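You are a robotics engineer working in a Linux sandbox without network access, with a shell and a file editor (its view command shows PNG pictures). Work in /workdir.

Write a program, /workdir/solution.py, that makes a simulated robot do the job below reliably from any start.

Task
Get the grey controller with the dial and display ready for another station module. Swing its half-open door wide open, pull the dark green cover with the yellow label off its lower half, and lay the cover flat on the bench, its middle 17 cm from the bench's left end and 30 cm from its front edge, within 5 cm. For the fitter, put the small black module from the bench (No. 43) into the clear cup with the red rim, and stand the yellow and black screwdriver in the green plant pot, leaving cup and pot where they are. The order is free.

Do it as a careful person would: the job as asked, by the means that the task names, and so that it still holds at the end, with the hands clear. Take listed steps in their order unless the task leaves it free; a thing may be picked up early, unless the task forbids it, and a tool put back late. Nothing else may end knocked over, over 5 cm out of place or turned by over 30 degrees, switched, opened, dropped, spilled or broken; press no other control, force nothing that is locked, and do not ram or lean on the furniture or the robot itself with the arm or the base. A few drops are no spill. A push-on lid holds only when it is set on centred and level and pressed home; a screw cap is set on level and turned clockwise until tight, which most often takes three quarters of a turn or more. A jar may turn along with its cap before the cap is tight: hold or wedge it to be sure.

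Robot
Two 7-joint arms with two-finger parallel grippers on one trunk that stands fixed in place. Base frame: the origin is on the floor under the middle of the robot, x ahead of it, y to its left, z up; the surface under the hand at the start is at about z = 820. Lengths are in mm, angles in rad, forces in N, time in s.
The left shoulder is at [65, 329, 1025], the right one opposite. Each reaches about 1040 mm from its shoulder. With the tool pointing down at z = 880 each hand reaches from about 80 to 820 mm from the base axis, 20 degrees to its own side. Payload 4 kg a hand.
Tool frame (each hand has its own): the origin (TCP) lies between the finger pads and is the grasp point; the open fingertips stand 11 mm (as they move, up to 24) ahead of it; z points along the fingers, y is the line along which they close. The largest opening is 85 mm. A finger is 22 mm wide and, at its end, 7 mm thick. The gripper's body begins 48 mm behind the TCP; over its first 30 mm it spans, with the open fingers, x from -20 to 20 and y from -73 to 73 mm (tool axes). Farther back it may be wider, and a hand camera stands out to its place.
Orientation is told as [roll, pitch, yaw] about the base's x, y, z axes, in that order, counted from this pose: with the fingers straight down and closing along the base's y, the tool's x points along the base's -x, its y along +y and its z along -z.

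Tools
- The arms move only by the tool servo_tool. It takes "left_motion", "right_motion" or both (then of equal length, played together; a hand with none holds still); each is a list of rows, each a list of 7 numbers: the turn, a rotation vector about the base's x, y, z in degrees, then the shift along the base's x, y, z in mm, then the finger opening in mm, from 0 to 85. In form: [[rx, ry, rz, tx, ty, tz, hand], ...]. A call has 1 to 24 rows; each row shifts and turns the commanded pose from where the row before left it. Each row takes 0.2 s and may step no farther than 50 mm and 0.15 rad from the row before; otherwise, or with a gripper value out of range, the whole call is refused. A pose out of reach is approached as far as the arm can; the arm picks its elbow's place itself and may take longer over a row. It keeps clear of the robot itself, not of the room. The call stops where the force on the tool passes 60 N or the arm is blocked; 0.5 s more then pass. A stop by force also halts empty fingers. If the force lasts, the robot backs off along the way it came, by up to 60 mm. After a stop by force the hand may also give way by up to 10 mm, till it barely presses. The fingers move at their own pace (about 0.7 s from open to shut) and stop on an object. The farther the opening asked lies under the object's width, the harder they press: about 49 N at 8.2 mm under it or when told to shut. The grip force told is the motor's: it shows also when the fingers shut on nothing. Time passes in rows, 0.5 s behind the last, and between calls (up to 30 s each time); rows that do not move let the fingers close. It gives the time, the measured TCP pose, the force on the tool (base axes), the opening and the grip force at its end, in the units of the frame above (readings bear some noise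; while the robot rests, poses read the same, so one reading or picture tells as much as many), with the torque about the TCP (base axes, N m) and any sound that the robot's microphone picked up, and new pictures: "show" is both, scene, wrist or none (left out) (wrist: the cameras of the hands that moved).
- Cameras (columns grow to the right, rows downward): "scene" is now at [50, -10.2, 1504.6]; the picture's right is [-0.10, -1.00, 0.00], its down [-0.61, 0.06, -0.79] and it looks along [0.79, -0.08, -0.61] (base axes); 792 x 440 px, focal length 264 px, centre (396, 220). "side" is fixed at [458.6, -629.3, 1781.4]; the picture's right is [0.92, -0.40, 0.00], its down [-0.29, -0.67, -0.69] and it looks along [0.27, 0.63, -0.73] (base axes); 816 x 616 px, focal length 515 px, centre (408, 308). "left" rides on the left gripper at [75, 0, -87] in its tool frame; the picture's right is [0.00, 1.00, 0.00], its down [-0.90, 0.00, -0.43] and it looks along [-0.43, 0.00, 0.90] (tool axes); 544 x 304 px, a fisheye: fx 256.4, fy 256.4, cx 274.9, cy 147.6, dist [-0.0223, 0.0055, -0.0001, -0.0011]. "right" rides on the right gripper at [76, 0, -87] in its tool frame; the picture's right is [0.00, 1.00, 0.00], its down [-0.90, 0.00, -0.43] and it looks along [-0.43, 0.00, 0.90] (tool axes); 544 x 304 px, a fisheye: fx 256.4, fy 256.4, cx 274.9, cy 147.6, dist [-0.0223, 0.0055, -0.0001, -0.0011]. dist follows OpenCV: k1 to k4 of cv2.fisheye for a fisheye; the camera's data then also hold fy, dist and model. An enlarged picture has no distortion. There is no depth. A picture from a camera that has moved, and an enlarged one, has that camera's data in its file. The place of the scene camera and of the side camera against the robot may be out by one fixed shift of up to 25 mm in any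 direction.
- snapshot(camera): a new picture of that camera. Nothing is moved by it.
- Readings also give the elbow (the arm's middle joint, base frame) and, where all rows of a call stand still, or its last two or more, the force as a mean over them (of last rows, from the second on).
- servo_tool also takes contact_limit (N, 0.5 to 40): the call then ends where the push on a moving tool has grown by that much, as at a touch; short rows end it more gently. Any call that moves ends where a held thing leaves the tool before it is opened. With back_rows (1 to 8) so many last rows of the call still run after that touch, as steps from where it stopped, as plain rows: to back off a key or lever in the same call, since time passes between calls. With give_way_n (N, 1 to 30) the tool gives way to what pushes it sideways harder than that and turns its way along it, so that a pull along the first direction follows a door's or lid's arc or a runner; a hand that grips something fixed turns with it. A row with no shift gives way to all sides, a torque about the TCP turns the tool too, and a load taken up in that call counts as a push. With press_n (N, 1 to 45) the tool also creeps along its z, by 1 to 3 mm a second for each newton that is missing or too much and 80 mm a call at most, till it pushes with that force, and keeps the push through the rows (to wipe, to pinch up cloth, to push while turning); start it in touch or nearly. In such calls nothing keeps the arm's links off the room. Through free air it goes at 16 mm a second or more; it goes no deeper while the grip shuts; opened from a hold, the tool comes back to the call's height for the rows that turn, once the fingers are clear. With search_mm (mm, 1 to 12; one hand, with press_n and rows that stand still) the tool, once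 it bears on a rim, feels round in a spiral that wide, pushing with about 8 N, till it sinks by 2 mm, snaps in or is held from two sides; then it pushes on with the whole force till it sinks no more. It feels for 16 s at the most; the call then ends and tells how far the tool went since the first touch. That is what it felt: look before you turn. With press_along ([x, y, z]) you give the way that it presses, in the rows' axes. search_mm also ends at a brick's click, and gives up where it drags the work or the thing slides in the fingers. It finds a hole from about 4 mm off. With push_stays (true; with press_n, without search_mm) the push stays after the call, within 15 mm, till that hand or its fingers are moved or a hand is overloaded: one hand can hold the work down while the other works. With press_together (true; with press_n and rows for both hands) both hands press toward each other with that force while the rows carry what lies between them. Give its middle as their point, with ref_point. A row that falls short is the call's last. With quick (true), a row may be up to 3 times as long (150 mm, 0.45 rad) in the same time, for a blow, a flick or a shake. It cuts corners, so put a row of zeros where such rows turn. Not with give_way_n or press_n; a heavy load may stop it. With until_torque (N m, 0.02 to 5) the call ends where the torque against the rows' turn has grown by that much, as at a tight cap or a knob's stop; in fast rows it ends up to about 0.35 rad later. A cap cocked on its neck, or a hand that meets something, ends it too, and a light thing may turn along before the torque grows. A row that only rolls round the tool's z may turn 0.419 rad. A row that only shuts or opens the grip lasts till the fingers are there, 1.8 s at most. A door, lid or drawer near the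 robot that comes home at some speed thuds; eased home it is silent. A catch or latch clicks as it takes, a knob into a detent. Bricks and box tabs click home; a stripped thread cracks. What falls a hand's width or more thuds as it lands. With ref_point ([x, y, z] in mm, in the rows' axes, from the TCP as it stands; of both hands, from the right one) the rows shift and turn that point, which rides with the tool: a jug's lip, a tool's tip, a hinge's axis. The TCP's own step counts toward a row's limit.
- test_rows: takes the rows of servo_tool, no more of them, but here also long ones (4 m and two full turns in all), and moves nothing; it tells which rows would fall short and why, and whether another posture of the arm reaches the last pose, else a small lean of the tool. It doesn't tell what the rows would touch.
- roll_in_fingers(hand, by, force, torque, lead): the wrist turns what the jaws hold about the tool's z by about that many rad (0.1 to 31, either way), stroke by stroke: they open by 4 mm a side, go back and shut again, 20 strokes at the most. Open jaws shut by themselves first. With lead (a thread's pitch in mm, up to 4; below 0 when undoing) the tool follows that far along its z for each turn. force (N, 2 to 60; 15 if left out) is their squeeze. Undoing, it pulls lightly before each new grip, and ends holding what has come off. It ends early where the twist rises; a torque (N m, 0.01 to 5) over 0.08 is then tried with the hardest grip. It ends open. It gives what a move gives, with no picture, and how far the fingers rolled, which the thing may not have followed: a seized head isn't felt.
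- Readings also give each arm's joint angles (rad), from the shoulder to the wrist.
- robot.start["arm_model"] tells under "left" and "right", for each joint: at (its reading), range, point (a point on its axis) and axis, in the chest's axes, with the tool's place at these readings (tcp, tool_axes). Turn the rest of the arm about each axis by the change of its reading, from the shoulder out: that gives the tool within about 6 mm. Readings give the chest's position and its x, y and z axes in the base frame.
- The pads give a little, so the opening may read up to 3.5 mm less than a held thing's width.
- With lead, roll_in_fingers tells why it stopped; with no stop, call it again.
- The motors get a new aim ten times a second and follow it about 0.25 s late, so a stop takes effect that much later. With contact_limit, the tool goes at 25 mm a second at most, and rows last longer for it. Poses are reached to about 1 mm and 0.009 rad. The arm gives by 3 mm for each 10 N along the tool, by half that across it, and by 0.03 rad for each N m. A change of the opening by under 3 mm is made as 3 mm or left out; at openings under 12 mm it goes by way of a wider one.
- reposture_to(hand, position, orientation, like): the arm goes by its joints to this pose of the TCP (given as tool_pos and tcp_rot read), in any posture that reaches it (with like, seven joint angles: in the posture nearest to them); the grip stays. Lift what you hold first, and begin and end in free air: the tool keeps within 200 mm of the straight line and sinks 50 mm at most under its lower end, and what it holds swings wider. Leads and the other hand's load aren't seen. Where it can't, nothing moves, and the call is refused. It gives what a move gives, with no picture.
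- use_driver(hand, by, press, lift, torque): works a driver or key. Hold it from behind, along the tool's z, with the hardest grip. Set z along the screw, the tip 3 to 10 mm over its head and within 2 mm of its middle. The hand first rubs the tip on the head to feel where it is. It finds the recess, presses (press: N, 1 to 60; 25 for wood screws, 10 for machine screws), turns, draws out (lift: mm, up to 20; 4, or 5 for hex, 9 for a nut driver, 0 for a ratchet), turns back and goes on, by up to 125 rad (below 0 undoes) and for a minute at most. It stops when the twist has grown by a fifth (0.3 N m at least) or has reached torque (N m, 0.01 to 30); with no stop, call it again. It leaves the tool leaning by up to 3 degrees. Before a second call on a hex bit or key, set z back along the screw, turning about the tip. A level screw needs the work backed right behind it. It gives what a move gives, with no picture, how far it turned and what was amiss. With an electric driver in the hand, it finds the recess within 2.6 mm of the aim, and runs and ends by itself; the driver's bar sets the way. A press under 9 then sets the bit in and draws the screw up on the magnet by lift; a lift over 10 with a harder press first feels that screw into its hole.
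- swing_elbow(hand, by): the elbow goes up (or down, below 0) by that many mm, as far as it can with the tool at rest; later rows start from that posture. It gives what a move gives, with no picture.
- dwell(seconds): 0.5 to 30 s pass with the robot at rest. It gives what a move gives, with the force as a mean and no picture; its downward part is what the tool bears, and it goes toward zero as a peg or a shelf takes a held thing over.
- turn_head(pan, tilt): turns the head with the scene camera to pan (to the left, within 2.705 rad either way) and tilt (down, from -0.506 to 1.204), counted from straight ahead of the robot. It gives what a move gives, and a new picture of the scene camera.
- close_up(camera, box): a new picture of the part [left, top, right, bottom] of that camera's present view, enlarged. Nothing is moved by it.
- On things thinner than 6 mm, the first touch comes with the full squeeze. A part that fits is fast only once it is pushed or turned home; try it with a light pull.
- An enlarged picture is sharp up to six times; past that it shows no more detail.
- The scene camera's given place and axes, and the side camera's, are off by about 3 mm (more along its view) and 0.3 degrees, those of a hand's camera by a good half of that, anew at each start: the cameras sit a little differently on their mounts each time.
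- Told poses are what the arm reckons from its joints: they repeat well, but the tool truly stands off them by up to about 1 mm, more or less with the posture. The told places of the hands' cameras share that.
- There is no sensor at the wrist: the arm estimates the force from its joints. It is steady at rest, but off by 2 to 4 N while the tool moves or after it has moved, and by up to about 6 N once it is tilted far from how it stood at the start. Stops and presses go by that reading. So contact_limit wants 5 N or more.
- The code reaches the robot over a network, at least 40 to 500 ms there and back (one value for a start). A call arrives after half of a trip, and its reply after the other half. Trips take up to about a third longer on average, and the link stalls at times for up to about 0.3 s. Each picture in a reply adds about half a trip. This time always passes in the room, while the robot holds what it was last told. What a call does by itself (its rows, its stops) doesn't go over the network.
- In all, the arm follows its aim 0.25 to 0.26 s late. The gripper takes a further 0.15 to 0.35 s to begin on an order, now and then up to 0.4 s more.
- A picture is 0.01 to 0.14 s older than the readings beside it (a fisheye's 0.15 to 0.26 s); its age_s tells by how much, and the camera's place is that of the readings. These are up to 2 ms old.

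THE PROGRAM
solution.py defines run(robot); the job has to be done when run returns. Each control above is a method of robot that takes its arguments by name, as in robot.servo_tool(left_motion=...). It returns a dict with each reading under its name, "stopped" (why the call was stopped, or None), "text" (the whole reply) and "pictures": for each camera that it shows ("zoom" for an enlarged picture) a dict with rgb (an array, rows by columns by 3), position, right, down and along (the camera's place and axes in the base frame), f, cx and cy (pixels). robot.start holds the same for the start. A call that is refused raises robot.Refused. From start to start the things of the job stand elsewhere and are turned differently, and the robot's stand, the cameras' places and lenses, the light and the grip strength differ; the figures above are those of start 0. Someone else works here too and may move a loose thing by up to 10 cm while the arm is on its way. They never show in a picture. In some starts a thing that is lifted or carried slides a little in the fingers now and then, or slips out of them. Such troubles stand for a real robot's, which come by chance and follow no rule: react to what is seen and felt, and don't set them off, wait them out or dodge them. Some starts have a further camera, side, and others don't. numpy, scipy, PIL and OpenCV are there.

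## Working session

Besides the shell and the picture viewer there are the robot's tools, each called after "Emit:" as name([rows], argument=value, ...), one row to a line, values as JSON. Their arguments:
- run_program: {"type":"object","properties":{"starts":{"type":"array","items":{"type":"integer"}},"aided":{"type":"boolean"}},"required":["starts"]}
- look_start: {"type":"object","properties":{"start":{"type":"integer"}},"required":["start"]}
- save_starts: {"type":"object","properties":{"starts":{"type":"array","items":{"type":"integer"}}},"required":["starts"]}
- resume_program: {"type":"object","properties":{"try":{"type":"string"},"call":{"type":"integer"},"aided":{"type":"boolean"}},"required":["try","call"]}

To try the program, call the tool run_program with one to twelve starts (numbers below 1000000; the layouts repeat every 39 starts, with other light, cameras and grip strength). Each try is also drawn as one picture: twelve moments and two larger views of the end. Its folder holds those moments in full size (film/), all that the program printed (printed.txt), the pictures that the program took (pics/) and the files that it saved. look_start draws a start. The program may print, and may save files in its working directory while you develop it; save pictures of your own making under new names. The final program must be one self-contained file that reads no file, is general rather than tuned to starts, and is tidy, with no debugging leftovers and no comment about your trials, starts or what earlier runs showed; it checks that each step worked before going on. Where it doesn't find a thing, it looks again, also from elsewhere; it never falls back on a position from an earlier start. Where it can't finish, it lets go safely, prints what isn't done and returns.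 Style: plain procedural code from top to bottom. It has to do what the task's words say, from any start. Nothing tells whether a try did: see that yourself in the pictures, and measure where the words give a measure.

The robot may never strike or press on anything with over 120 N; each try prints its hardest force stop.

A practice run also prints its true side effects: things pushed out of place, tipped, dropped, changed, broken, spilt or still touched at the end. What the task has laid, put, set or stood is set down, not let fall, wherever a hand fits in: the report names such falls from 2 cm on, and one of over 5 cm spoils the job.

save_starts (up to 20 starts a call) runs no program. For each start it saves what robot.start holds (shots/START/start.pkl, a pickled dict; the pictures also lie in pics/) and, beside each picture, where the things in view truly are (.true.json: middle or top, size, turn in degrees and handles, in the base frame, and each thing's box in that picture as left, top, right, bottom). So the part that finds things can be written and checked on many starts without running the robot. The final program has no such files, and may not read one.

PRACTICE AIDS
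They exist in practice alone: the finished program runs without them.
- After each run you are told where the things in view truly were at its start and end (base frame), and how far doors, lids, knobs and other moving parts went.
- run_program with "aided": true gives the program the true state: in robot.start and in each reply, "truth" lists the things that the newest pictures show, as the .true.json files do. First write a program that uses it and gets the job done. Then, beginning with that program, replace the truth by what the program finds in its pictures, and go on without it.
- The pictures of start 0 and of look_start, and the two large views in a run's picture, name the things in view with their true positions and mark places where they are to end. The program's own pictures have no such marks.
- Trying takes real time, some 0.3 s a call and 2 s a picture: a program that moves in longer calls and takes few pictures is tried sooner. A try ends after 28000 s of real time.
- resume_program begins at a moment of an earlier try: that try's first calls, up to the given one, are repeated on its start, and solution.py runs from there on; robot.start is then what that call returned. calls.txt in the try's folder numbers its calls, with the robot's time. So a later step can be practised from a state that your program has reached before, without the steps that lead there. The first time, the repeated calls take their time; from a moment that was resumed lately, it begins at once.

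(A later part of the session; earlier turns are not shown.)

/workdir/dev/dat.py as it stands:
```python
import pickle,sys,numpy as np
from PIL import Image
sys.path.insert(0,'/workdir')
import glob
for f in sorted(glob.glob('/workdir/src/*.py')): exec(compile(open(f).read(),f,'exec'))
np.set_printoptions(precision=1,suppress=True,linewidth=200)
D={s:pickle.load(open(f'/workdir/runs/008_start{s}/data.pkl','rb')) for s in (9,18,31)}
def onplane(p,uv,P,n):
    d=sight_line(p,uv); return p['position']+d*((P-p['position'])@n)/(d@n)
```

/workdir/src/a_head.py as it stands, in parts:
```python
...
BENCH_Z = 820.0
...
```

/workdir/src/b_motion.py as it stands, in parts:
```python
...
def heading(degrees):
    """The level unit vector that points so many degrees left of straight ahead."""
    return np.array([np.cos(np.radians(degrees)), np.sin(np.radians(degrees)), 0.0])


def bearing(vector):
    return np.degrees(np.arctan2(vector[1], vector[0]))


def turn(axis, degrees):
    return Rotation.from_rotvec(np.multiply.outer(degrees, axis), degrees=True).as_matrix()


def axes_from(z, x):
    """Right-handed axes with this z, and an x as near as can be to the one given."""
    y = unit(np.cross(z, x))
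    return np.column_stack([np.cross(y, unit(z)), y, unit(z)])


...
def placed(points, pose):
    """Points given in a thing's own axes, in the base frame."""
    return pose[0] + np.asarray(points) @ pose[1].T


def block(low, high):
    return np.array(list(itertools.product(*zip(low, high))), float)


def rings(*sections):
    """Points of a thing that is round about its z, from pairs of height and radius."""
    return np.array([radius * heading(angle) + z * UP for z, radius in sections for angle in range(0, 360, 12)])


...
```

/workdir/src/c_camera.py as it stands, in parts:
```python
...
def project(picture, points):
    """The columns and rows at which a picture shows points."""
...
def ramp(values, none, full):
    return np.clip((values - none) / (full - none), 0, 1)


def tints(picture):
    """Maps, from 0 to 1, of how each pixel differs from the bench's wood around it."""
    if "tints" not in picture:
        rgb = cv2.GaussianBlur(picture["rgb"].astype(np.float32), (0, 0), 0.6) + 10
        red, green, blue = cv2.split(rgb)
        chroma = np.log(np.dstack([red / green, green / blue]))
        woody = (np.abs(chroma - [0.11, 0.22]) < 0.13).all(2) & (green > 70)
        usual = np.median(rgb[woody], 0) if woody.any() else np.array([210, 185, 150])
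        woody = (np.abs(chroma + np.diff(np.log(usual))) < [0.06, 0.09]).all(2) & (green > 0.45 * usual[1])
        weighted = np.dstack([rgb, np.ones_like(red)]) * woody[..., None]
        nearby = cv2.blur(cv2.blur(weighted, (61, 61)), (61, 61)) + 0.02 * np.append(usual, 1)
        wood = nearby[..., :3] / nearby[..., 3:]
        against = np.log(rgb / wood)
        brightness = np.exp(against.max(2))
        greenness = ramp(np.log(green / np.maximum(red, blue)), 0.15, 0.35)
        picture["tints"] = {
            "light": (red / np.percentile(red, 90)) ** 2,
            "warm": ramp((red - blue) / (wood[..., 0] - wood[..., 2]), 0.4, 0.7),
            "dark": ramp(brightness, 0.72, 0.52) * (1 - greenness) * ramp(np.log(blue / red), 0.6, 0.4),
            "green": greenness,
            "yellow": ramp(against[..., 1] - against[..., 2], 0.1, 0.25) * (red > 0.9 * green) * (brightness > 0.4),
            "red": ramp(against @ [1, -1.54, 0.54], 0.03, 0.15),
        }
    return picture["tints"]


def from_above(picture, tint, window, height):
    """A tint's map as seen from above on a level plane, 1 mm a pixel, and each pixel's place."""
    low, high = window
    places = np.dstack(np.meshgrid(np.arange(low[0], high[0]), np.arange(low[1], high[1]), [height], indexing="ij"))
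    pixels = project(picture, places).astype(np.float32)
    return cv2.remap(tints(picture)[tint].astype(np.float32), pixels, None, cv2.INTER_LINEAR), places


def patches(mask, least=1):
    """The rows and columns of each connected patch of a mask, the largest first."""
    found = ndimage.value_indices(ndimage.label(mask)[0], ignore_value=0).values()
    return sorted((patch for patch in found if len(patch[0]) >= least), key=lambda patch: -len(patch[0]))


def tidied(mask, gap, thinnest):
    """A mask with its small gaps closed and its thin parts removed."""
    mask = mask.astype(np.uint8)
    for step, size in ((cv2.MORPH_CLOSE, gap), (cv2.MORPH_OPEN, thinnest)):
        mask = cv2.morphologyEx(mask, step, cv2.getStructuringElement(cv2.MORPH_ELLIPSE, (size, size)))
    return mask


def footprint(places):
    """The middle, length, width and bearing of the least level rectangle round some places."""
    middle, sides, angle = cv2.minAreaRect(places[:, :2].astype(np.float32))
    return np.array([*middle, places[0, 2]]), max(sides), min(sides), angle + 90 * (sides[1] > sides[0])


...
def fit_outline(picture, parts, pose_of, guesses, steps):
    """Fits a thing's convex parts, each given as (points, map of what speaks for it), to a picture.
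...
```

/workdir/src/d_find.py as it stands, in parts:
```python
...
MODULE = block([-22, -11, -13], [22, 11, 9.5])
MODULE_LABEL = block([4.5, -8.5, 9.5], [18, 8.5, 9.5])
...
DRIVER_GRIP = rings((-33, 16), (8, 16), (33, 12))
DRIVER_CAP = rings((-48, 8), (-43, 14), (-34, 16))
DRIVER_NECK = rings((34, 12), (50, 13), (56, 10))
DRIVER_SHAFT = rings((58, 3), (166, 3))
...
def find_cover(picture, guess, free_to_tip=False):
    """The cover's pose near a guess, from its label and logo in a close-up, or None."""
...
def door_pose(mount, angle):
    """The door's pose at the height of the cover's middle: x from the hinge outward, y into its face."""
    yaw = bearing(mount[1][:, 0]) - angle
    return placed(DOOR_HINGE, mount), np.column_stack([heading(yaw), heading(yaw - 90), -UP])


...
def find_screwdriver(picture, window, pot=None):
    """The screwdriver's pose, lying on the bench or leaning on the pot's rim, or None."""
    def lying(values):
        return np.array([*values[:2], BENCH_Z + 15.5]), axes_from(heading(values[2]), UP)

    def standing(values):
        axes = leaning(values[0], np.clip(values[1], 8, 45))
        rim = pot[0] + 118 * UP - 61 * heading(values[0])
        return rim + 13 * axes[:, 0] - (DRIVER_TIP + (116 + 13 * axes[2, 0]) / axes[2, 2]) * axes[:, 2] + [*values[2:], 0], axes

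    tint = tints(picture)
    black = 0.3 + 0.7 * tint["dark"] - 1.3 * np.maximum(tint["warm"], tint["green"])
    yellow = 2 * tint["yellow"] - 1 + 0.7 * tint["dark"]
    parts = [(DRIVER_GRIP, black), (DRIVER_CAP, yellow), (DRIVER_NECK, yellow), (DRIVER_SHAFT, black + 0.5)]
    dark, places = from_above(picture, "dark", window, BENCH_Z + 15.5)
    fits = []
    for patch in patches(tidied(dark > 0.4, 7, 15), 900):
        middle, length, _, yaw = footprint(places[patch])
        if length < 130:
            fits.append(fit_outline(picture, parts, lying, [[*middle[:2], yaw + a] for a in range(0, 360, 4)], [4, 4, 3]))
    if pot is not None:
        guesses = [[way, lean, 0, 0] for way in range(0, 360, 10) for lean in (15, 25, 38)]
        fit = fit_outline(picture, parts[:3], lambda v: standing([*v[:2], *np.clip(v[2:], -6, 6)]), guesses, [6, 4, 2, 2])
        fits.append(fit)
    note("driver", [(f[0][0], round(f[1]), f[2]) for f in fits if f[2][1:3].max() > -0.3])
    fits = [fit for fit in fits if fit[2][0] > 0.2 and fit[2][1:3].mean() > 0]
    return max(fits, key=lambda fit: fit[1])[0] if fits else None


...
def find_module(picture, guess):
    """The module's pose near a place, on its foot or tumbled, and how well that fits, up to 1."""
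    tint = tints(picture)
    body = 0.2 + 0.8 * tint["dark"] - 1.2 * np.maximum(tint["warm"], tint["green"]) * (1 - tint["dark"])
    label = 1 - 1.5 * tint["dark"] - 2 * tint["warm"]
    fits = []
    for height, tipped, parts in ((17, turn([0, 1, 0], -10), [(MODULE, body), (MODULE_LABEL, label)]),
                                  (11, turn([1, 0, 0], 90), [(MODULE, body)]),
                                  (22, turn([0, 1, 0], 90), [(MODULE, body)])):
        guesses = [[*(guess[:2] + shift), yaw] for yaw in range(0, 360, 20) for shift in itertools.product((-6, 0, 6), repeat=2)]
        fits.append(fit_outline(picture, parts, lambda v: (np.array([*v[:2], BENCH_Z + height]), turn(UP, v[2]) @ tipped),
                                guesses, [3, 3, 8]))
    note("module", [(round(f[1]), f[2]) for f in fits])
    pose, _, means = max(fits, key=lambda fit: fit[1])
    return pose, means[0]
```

```bash
cd /workdir/dev; cat >> dat.py <<'E'
VERB=[1]
def note(*a):
    if VERB[0]: print('      .',*a)
E
sed -i '/^def note/d' tp.py; python3 tp.py
```

```text
===== 9
      . bench [224.81 108.94]
bench [15.18 -1.89  0.  ] -0.20000000000007034
guess [array([23.35,  1.05, -5.86])]
cover [11.65  2.23 -2.08] [ 1.67 -1.42  2.26]
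      . bench [225.12 110.81]
bench [ 6.18 -2.86  0.  ] -0.20000000000007034 door 82.5 154.0 154.0
      . cup 0.68167216
cup bench (array([ 4., -3.]), None)
      . cup 0.8075003
cup benchL (array([ 4., -3.]), None)
      . cup 0.34040406
cup cup (array([ 2., -3.]), None)
      . pot [0.89]
pot benchR (array([ 3.2, -2.3]), None)
      . driver [(array([ 476.43, -432.29,  986.38]), -114, array([ 0.  , -0.  , -0.22]))]
sd benchL None
      . driver [(array([822.15,  -0.61, 835.5 ]), 466, array([ 0.89, -0.22,  0.29,  0.  ])), (array([ 518.59, -427.56,  951.46]), 42, array([0.11, 0.  , 0.01]))]
sd sd (array([ 461.1, -183.2]), np.float64(-2.0))
mods [array([-101.97, -479.79]), array([-18.02,  -6.23])]
      . module [(312, array([0.62, 0.2 ])), (312, array([0.61])), (302, array([0.57]))]
mod benchL (array([ 0.7, -3.6]), np.float64(-179.6))
      . module [(7999, array([0.57, 0.14])), (8235, array([0.56])), (7893, array([0.51]))]
mod z station module (array([ 7.7, -0.6]), np.float64(-179.7))
      . module [(1609, array([0.59, 1.  ])), (1262, array([0.62])), (744, array([0.42]))]
mod mod (array([ 0.1, -1.7]), np.float64(0.3))
      . module [(28852, array([0.54, 0.89])), (22918, array([0.57])), (11624, array([0.34]))]
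mod modz (array([ 0.2, -1.2]), np.float64(-1.4))
2.7575552463531494
===== 18
      . bench [252.16 110.  ]
bench [-5.59 16.82  0.  ] 0.19999999999992824
guess [array([-6.78, 19.51, -0.09]), array([-504.46, -590.17, -169.29])]
cover [-7.77 20.29  0.82] [-3.73 -1.66  5.28]
      . bench [248.51 110.83]
bench [ 0.47 -2.16  0.  ] 0.19999999999992824 door 83.0 154.5 155.0
      . cup 0.6637621
cup bench (array([-14., 568.]), None)
      . cup 0.8194375
cup benchL (array([-13., 568.]), None)
      . cup 0.38620508
cup cup (array([-16., 573.]), None)
      . pot [0.96]
pot benchR (array([ 4.3, -5.2]), None)
      . driver [(array([ 608.61, -439.16,  973.54]), 4, array([ 0.,  0., -0.]))]
sd benchL None
      . driver [(array([674.25, 233.31, 835.5 ]), 968, array([ 0.78, -0.89,  0.3 ,  0.  ])), (array([ 380.8 , -465.11,  835.5 ]), 6, array([-0.48, -0.01,  0.91,  0.5 ])), (array([433.92, 458.51, 835.5 ]), 1782, array([ 0.64,  0.01, -0.98,  1.09])), (array([ 737.43, -688.08,  835.5 ]), 12, array([-0.  , -0.  , -0.  ,  0.79])), (array([ 592.37, -428.05,  986.38]), 102, array([ 0.82, -0.2 , -0.99]))]
sd sd None
mods [array([-17.35,  -5.95]), array([10.12, -0.08]), array([ 211.5, -634. ])]
      . module [(502, array([0.66, 0.99])), (406, array([0.69])), (351, array([0.55]))]
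mod benchL (array([ 3.5, -1.2]), np.float64(0.1))
      . module [(11719, array([0.53, 0.96])), (8884, array([0.54])), (6969, array([0.4]))]
mod z station module (array([ 3.3, -1.2]), np.float64(0.4))
      . module [(1751, array([0.67, 1.  ])), (1355, array([0.67])), (844, array([0.48]))]
mod mod (array([1.9, 2.6]), np.float64(0.2))
      . module [(32377, array([0.64, 0.89])), (24835, array([0.63])), (13882, array([0.4]))]
mod modz (array([1.9, 3.1]), np.float64(-0.1))
3.223212480545044
===== 31
      . bench [227.71 101.2 ]
bench [11.47 13.25  0.  ] -0.4000000000000696
guess [array([30.2 , 14.02, -8.13])]
cover [ 6.65 15.05 -0.79] [-0.18  0.97 -0.83]
      . bench [224.94 101.56]
bench [ 4.37 -0.7   0.  ] -0.4000000000000696 door 83.5 153.5 154.0
      . cup 0.6057102
cup bench (array([-2., -2.]), None)
      . cup 0.81114054
cup benchL (array([-2., -2.]), None)
      . cup 0.41169018
cup cup (array([3., 0.]), None)
      . pot [0.87]
pot benchR (array([-0.9, -0.9]), None)
      . driver []
sd benchL None
      . driver [(array([ 496.15, -108.89,  984.14]), 97, array([ 0.19,  0.05, -0.62]))]
sd sd None
mods [array([-344.25, -411.1 ]), array([-22.19,  -4.77])]
      . module [(321, array([0.63, 0.16])), (323, array([0.61])), (307, array([0.55]))]
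mod benchL (array([3.7, 0.6]), np.float64(-179.6))
      . module [(8043, array([0.55, 0.19])), (8267, array([0.55])), (7713, array([0.49]))]
mod z station module (array([3.4, 0.4]), np.float64(-179.6))
      . module [(1694, array([0.63, 1.  ])), (1330, array([0.65])), (793, array([0.46]))]
mod mod (array([ 0.9, -0.7]), np.float64(1.6))
      . module [(29847, array([0.57, 0.88])), (23751, array([0.59])), (12267, array([0.36]))]
mod modz (array([ 1. , -0.1]), np.float64(-0.4))
2.48081374168396
```

```bash
cd /workdir/dev; cat >> dat.py <<'E'
def tview(p,h=400):
    t=tints(p); o=np.zeros(p['rgb'].shape,'f4')
    o+=t['warm'][...,None]*[90,70,50]; o+=t['dark'][...,None]*[0,0,255]; o+=t['green'][...,None]*[0,200,0]; o+=t['yellow'][...,None]*[200,200,0]; o+=t['red'][...,None]*[200,0,0]
    im=np.hstack([p['rgb'],o.clip(0,255).astype('u1')]); return cv2.resize(im,(im.shape[1]*h//im.shape[0],h),interpolation=cv2.INTER_AREA)
def sheet(ims,name,W=1800):
    rows=[];row=[];w=0
    for im in ims:
        if row and w+im.shape[1]>W: rows.append(row);row=[];w=0
        row.append(im);w+=im.shape[1]
    rows.append(row); rows=[np.hstack(r) for r in rows]; W=max(r.shape[1] for r in rows)
    Image.fromarray(np.vstack([np.pad(r,((0,0),(0,W-r.shape[1]),(0,0))) for r in rows])).save(f'/workdir/pics/{name}.png')
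E
cat > v1.py <<'E'
from dat import *
sheet([tview(D[s][k],330) for s,k in [(9,'benchL'),(9,'z station module'),(9,'sd'),(18,'benchL'),(31,'benchL'),(31,'sd')]],'v1',1950)
for k,p in D[9].items():
    if 'rgb' in p: print(k,p['rgb'].shape,p['f'])
E
python3 v1.py 2>&1 | grep -v Warn
```

```text
wall (440, 792, 3) 351.6
wallz (440, 792, 3) 2714.4
bench (440, 792, 3) 351.6
benchL (440, 792, 3) 604.4
benchR (440, 792, 3) 618.9
z station module (440, 792, 3) 3223.4
z catch cup (440, 792, 3) 2309.3
look (304, 544, 3) 256.4
lookz (544, 544, 3) 733.4
wall2 (440, 792, 3) 351.6
wall2z (440, 792, 3) 1038.4
mod (304, 544, 3) 256.4
modz (544, 544, 3) 1128.6
cup (304, 544, 3) 256.4
cupz (544, 544, 3) 733.4
sd (304, 544, 3) 256.4
sdz (544, 544, 3) 370.8
```

View /workdir/pics/v1.png

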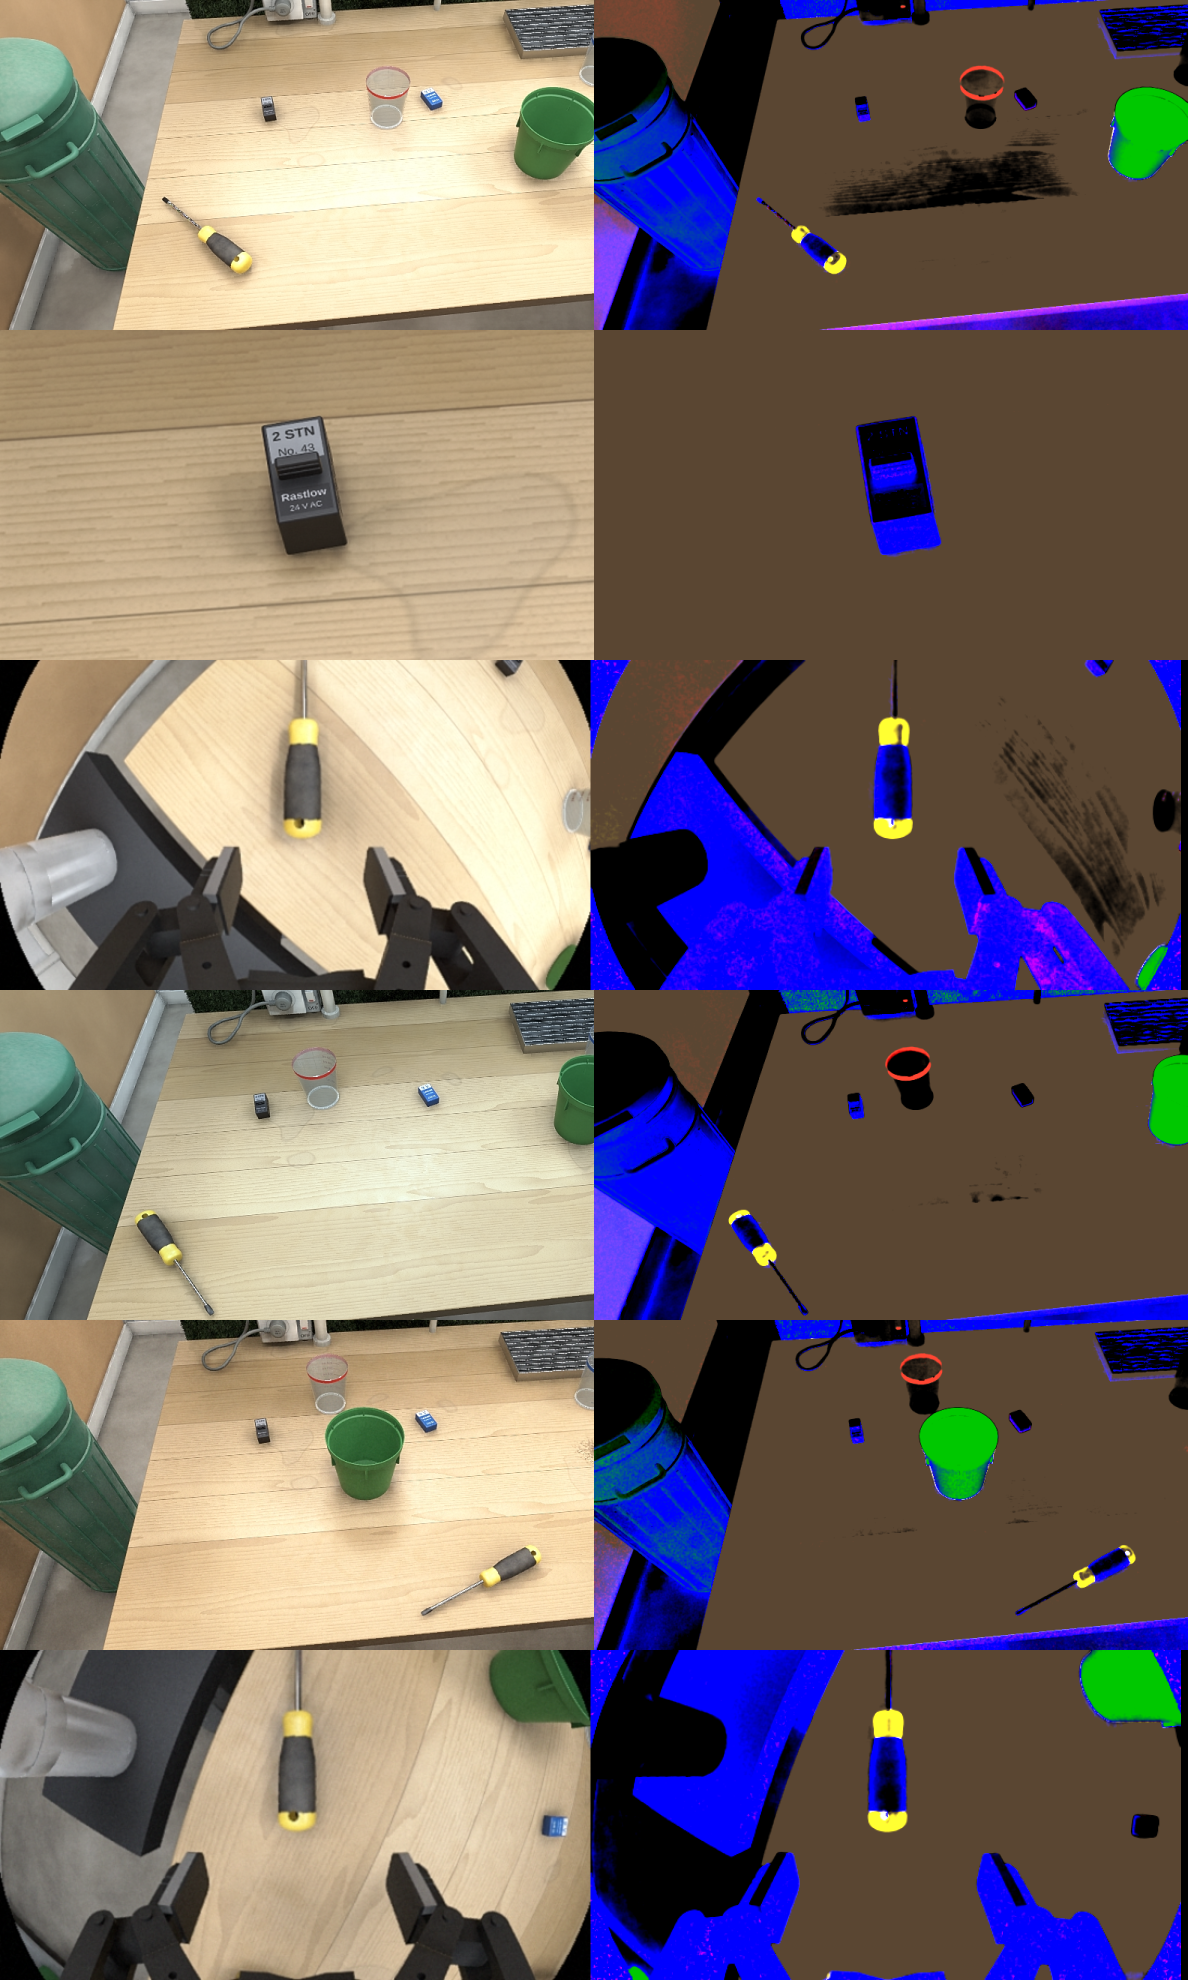

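```bash
cd /workdir; python3 - <<'E'
p='src/c_camera.py'; s=open(p).read()
a=s.index('        brightness = np.exp'); b=s.index('            "red": ramp')
s=s[:a]+'''        brightness = red / wood[..., 0]
        warmth = ramp((red - blue) / (wood[..., 0] - wood[..., 2]), 0.4, 0.7)
        greenness = ramp(np.log(green / np.maximum(red, blue)), 0.15, 0.35)
        picture["tints"] = {
            "light": (red / np.percentile(red, 90)) ** 2,
            "warm": warmth,
            "dark": ramp(brightness, 0.78, 0.58) * (1 - warmth) * (1 - greenness) * ramp(blue / red, 1.6, 1.3),
            "green": greenness,
            "yellow": ramp(against[..., 1] - against[..., 2], 0.1, 0.25) * (red > 0.9 * green) * (brightness > 0.4),
'''+s[b:]
open(p,'w').write(s)
p='src/d_find.py'; s=open(p).read()
a=s.index('    dark, places = from_above(picture, "dark", window, BENCH_Z + 15.5)'); b=s.index('    if pot is not None:')
s=s[:a]+'''    seen, places = from_above(picture, "yellow", window, BENCH_Z + 15.5)
    fits = []
    for patch in patches(tidied(seen > 0.5, 7, 5), 120):
        middle, length, _, _ = footprint(places[patch])
        if length < 60:
            guesses = [[*(middle + step * heading(way))[:2], way] for way in range(0, 360, 6) for step in (41, -45)]
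            fits.append(fit_outline(picture, parts, lying, guesses, [4, 4, 3]))
'''+s[b:]
open(p,'w').write(s)
E
cd dev; python3 tp.py | grep -v -e bench -e cup -e pot -e guess -e cover; python3 tp.py | grep -B1 -e "sd benchL" -e "mod benchL"
```

```text
===== 9
      . driver [(array([365.21, 180.32, 835.5 ]), 1238, array([0.4 , 0.55, 0.38, 0.43])), (array([365.21, 180.33, 835.5 ]), 1238, array([0.4 , 0.55, 0.38, 0.43])), (array([ 476.45, -432.31,  986.38]), -113, array([ 0.  ,  0.  , -0.22]))]
      . driver [(array([363.5 , 180.55, 835.5 ]), 2858, array([0.82, 0.88, 0.61, 0.13])), (array([363.55, 180.54, 835.5 ]), 2859, array([0.82, 0.88, 0.61, 0.13])), (array([ 522.28, -427.89,  953.23]), 39, array([0.09, 0.  , 0.03]))]
sd sd (array([ 2.5, -2. ]), np.float64(-0.8))
mods [array([-291. ,   61.5]), array([-1.87, -3.41])]
      . module [(464, array([0.73, 0.79])), (401, array([0.78])), (390, array([0.73]))]
      . module [(13363, array([0.77, 0.66])), (11557, array([0.79])), (11251, array([0.73]))]
mod z station module (array([ 5.2, -3. ]), np.float64(-0.3))
      . module [(1757, array([0.72, 0.67])), (1537, array([0.75])), (929, array([0.53]))]
mod mod (array([ 0.2, -1.6]), np.float64(1.0))
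      . module [(31859, array([0.64, 0.73])), (27156, array([0.67])), (15775, array([0.46]))]
mod modz (array([ 0.3, -1.3]), np.float64(1.4))
3.077054977416992
===== 18
      . driver [(array([400.25, 358.14, 835.5 ]), 1884, array([0.66, 0.03, 0.82, 0.61])), (array([401.54, 359.81, 835.5 ]), 1445, array([0.59, 0.46, 0.03, 0.62])), (array([ 595.51, -431.81,  982.85]), 2, array([ 0., -0., -0.]))]
      . driver [(array([395.31, 357.24, 835.5 ]), 1816, array([0.33, 0.92, 0.33, 0.46])), (array([395.24, 357.26, 835.5 ]), 1816, array([0.33, 0.92, 0.33, 0.46])), (array([ 588.72, -427.93,  986.38]), 123, array([ 0.89, -0.24, -0.83]))]
sd sd (array([-3.2, -2.1]), np.float64(-0.3))
mods [array([-254.74,  139.82]), array([-1.96, -1.72])]
      . module [(555, array([0.79, 0.72])), (482, array([0.82])), (430, array([0.67]))]
      . module [(14392, array([0.73, 0.64])), (12233, array([0.74])), (10229, array([0.57]))]
mod z station module (array([ 3.7, -1. ]), np.float64(0.4))
      . module [(1930, array([0.82, 0.61])), (1665, array([0.83])), (1063, array([0.61]))]
mod mod (array([2.1, 2.8]), np.float64(0.0))
      . module [(35587, array([0.76, 0.66])), (30161, array([0.76])), (17929, array([0.53]))]
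mod modz (array([1.9, 3. ]), np.float64(0.8))
2.9142842292785645
===== 31
      . driver [(array([ 327.37, -278.18,  835.5 ]), 1668, array([ 0.71, -0.08,  0.32,  0.84])), (array([ 327.3 , -278.14,  835.5 ]), 1669, array([ 0.71, -0.08,  0.32,  0.84]))]
      . driver [(array([ 328.28, -282.38,  835.5 ]), 3261, array([0.84, 0.87, 0.84, 0.51])), (array([ 328.28, -282.29,  835.5 ]), 3262, array([0.84, 0.87, 0.84, 0.51])), (array([ 496.74, -111.97,  982.06]), 94, array([ 0.21,  0.03, -0.68]))]
sd sd (array([-0.8, -2.6]), np.float64(-0.5))
mods [array([-332.66, -409.36]), array([-6.15, -2.61])]
      . module [(472, array([0.72, 0.82])), (407, array([0.77])), (390, array([0.7]))]
      . module [(13459, array([0.75, 0.66])), (11604, array([0.77])), (11099, array([0.71]))]
mod z station module (array([ 0.6, -2. ]), np.float64(-0.2))
      . module [(1826, array([0.77, 0.59])), (1609, array([0.79])), (983, array([0.56]))]
mod mod (array([ 0.9, -0.5]), np.float64(0.6))
      . module [(33034, array([0.68, 0.7 ])), (28374, array([0.71])), (16185, array([0.48]))]
mod modz (array([ 1.1, -0. ]), np.float64(0.1))
2.9142537117004395
      . driver [(array([365.21, 180.32, 835.5 ]), 1238, array([0.4 , 0.55, 0.38, 0.43])), (array([365.21, 180.33, 835.5 ]), 1238, array([0.4 , 0.55, 0.38, 0.43])), (array([ 476.45, -432.31,  986.38]), -113, array([ 0.  ,  0.  , -0.22]))]
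sd benchL (array([ 4.2, -2.2]), np.float64(-0.2))
--
      . module [(464, array([0.73, 0.79])), (401, array([0.78])), (390, array([0.73]))]
mod benchL (array([ 5.6, -2.8]), np.float64(-0.6))
--
      . driver [(array([400.25, 358.14, 835.5 ]), 1884, array([0.66, 0.03, 0.82, 0.61])), (array([401.54, 359.81, 835.5 ]), 1445, array([0.59, 0.46, 0.03, 0.62])), (array([ 595.51, -431.81,  982.85]), 2, array([ 0., -0., -0.]))]
sd benchL (array([ 1.8, -1.2]), np.float64(0.4))
--
      . module [(555, array([0.79, 0.72])), (482, array([0.82])), (430, array([0.67]))]
mod benchL (array([ 4.6, -0.9]), np.float64(0.3))
--
      . driver [(array([ 327.37, -278.18,  835.5 ]), 1668, array([ 0.71, -0.08,  0.32,  0.84])), (array([ 327.3 , -278.14,  835.5 ]), 1669, array([ 0.71, -0.08,  0.32,  0.84]))]
sd benchL (array([-1.8,  1.6]), np.float64(0.1))
--
      . module [(472, array([0.72, 0.82])), (407, array([0.77])), (390, array([0.7]))]
mod benchL (array([ 1.1, -1.8]), np.float64(-0.5))
```

```bash
cd /workdir/dev; cat >> dat.py <<'E'
def overlay(p,pose,parts,h=300,m=15):
    pts=[project(p,placed(x,pose)) for x in parts]; al=np.vstack(pts); lo=al.min(0)-m; hi=al.max(0)+m; k=h/(hi-lo)[1]
    if k*(hi-lo)[0]>700: k=700/(hi-lo)[0]
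    im=cv2.warpAffine(p['rgb'],np.array([[k,0,-k*lo[0]],[0,k,-k*lo[1]]]),(int(k*(hi-lo)[0]),h),flags=cv2.INTER_CUBIC)
    for q in pts: cv2.polylines(im,[(cv2.convexHull(((q-lo)*k).astype('f4'))*16).astype('i4')],True,(255,0,0),1,cv2.LINE_AA,4)
    return im
E
cat > v1.py <<'E'
from dat import *
VERB[0]=0; ims=[]
for s,d in D.items():
    G=d['G'];W=(G[:2]+[-330,-800],G[:2]+[340,200])
    for k in('benchL','sdz'): ims.append(overlay(d[k],find_screwdriver(d[k],W),[DRIVER_GRIP,DRIVER_CAP,DRIVER_NECK],400))
    for k in('z station module','modz'): ims.append(overlay(d[k],find_module(d[k],np.array(d['T']['station module']['centre']))[0],[MODULE,MODULE_LABEL,block([-2.2,-8,0],[2.2,8,8.5])+MODULE_RIDGE],400))
sheet(ims,'v1',1750)
E
python3 v1.py 2>&1 | grep -v Warn
```

```text
(no output)
```

View /workdir/pics/v1.png

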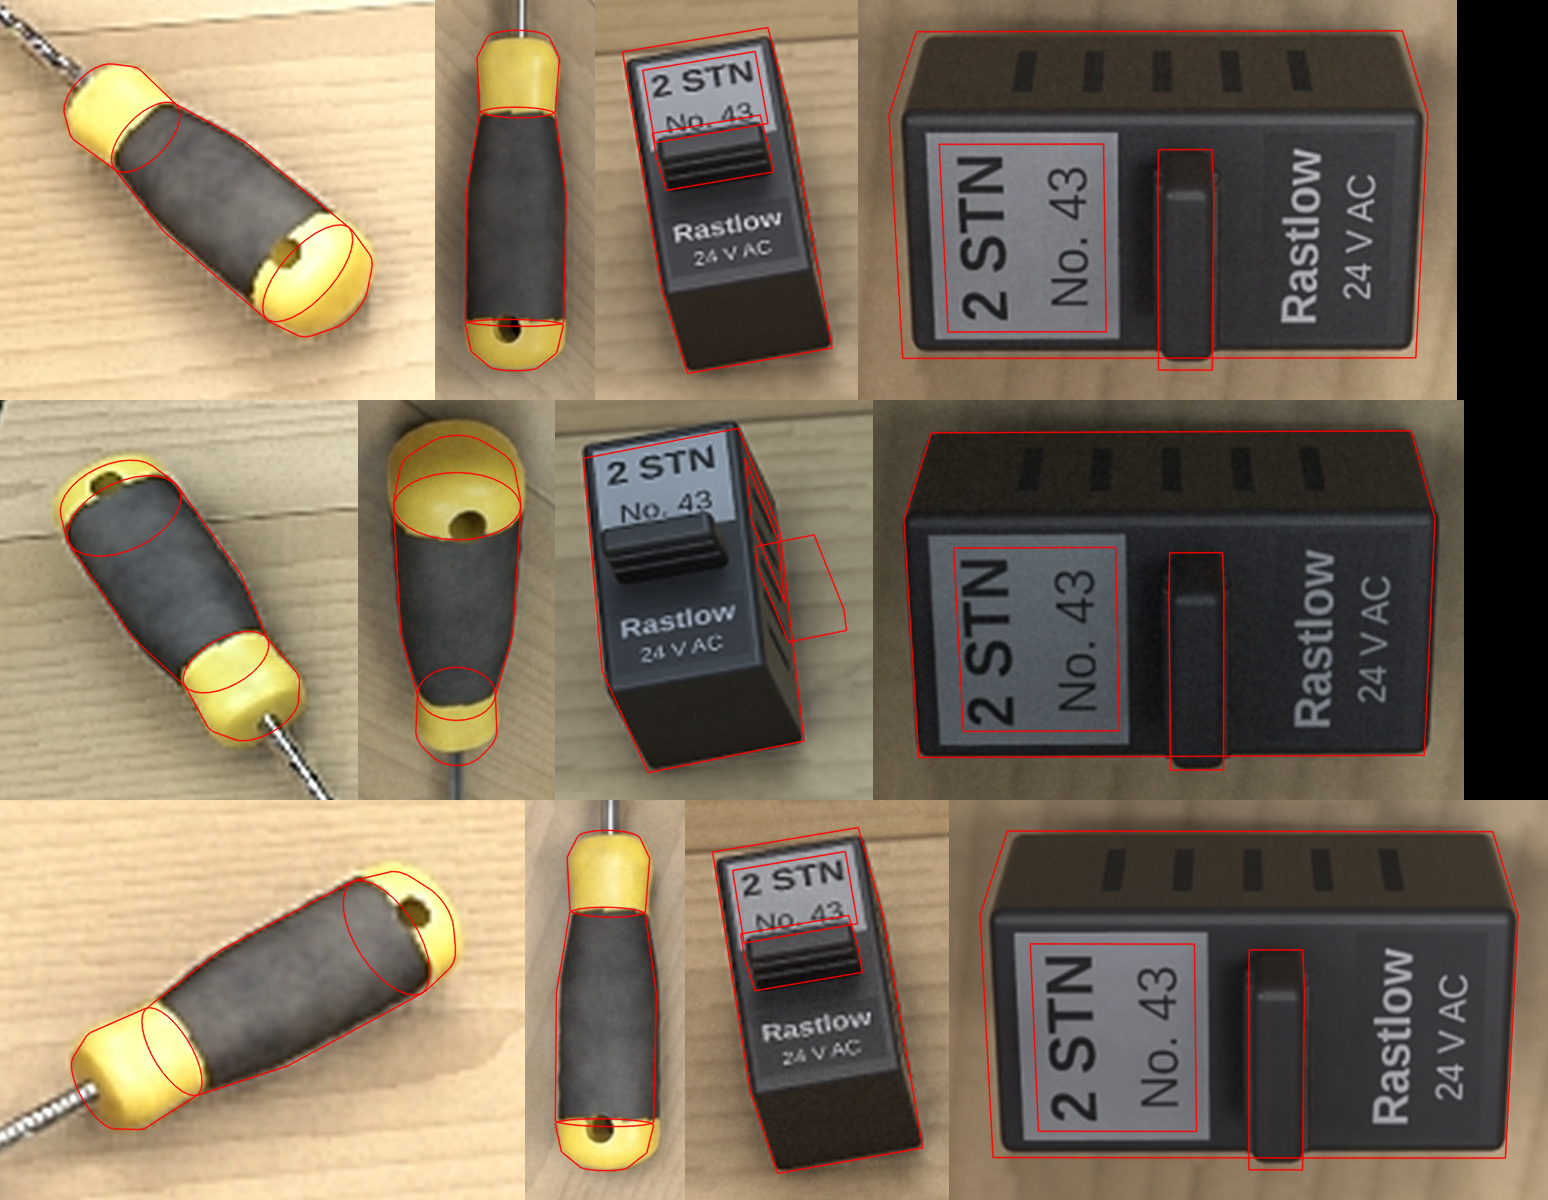

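```bash
cd /workdir; python3 - <<'E'
p='src/d_find.py'; s=open(p).read()
s=s.replace('''    black = 0.3 + 0.7 * tint["dark"] - 1.3 * np.maximum(tint["warm"], tint["green"])
    yellow = 2 * tint["yellow"] - 1 + 0.7 * tint["dark"]
''','''    black = (0.3 + 0.7 * tint["dark"] - 1.3 * np.maximum(tint["warm"], tint["green"])) * (1 - tint["yellow"])
    yellow = 2 * tint["yellow"] - 1 + tint["dark"]
''')
s=s.replace("DRIVER_CAP = rings((-48, 8), (-43, 14), (-34, 16))","DRIVER_CAP = rings((-49, 10), (-44, 15), (-34, 16))")
s=s.replace("DRIVER_NECK = rings((34, 12), (50, 13), (56, 10))","DRIVER_NECK = rings((34, 12), (52, 13), (58, 10))")
s=s.replace('''((17, turn([0, 1, 0], -10), [(MODULE, body), (MODULE_LABEL, label)]),
                                  (11, turn([1, 0, 0], 90), [(MODULE, body)]),
                                  (22, turn([0, 1, 0], 90), [(MODULE, body)])):''','''((22, turn([0, 1, 0], 90), [(MODULE, body)]),
                                  (11, turn([1, 0, 0], 90), [(MODULE, body)]),
                                  (17, turn([0, 1, 0], -10), [(MODULE, body), (MODULE_LABEL, label)])):''')
s=s.replace('''                                guesses, [3, 3, 8]))
''','''                                guesses, [3, 3, 8]))
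        guess = fits[-1][0][0]
''')
s=s.replace("y into its face","y to its outside")
open(p,'w').write(s)
E
cd dev; cat > v2.py <<'E'
from dat import *
VERB[0]=0; ims=[]; cases=[]
for s,d in D.items():
    G=d['G']; ax=axes_from(-heading(0),-heading(90)); cov=G+[390,-150,403.5]
    for k,kz,a in(('look','lookz',80),('wall2z','wallz',158)):
        c=find_cover(d[kz],(cov,ax)); cases.append((d[k],door_pose((c[0],ax),a)))
        ims.append(overlay(d[k],cases[-1][1],[block([27,14,-133],[204,14,5]),block([0,0,-167],[305,0,58])],380))
        print(s,k,c[0]-cov,bearing(c[1][:,0]))
sheet(ims,'v1',1750)
E
python3 v2.py; grep -h -i "door" ../runs/008_start9/*.txt | head -5
```

```text
9 look [ 1.6 -1.4  2.2] -90.03398667996606
9 wall2z [11.4  2.2 -2. ] -90.00126872064669
18 look [-3.7 -1.7  5.3] -90.01164330446863
18 wall2z [-7.7 20.3  0.8] -89.99885748818527
31 look [-0.3  1.  -0.9] -90.02475430029209
31 wall2z [ 6.3 15.  -0.7] -90.04351848003049
```

View /workdir/pics/v1.png

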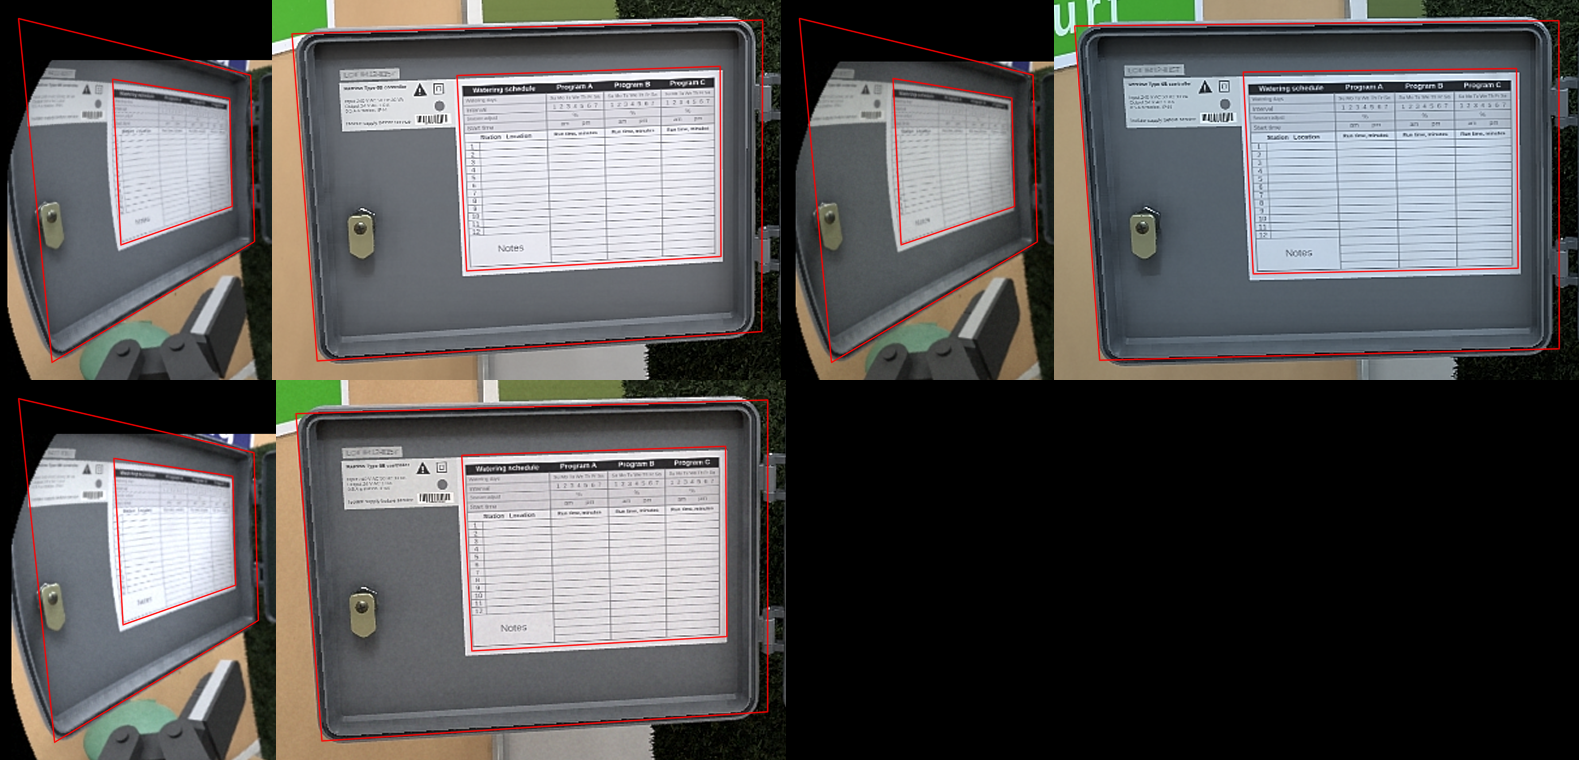

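```bash
cd /workdir/dev; cat >> v2.py <<'E'
L=[np.log(cv2.GaussianBlur(p["rgb"].min(2).astype(np.float32), (0, 0), 1.0) + 10) for p,_ in cases]
def sc(v):
    t=0
    for l,(p,pose) in zip(L,cases):
        def border(m):
            n,f,tp,b=v[0]-m,v[1]+m,v[2]-m,v[3]+m; c=np.array([[n,v[4],tp],[f,v[4],tp],[f,v[4],b],[n,v[4],b]]); return np.linspace(c,np.roll(c,1,0),20)
        px=project(p,placed(np.array([border(m) for m in(-1,-2,-3,1,2,3)]),pose)); x=ndimage.map_coordinates(l,[px[...,1],px[...,0]],order=1)
        t+=np.clip(x[:3]-x[3:],-.6,.6).mean()
    return -t/6
r=optimize.differential_evolution(sc,[(20,32),(198,212),(-138,-125),(0,12),(10,24)],seed=0,popsize=10,maxiter=40); print(r.x,r.fun)
E
python3 v2.py | tail -1
```

```text
[  25.4  208.  -130.4    9.8   15.4] -0.4971376657485962
```

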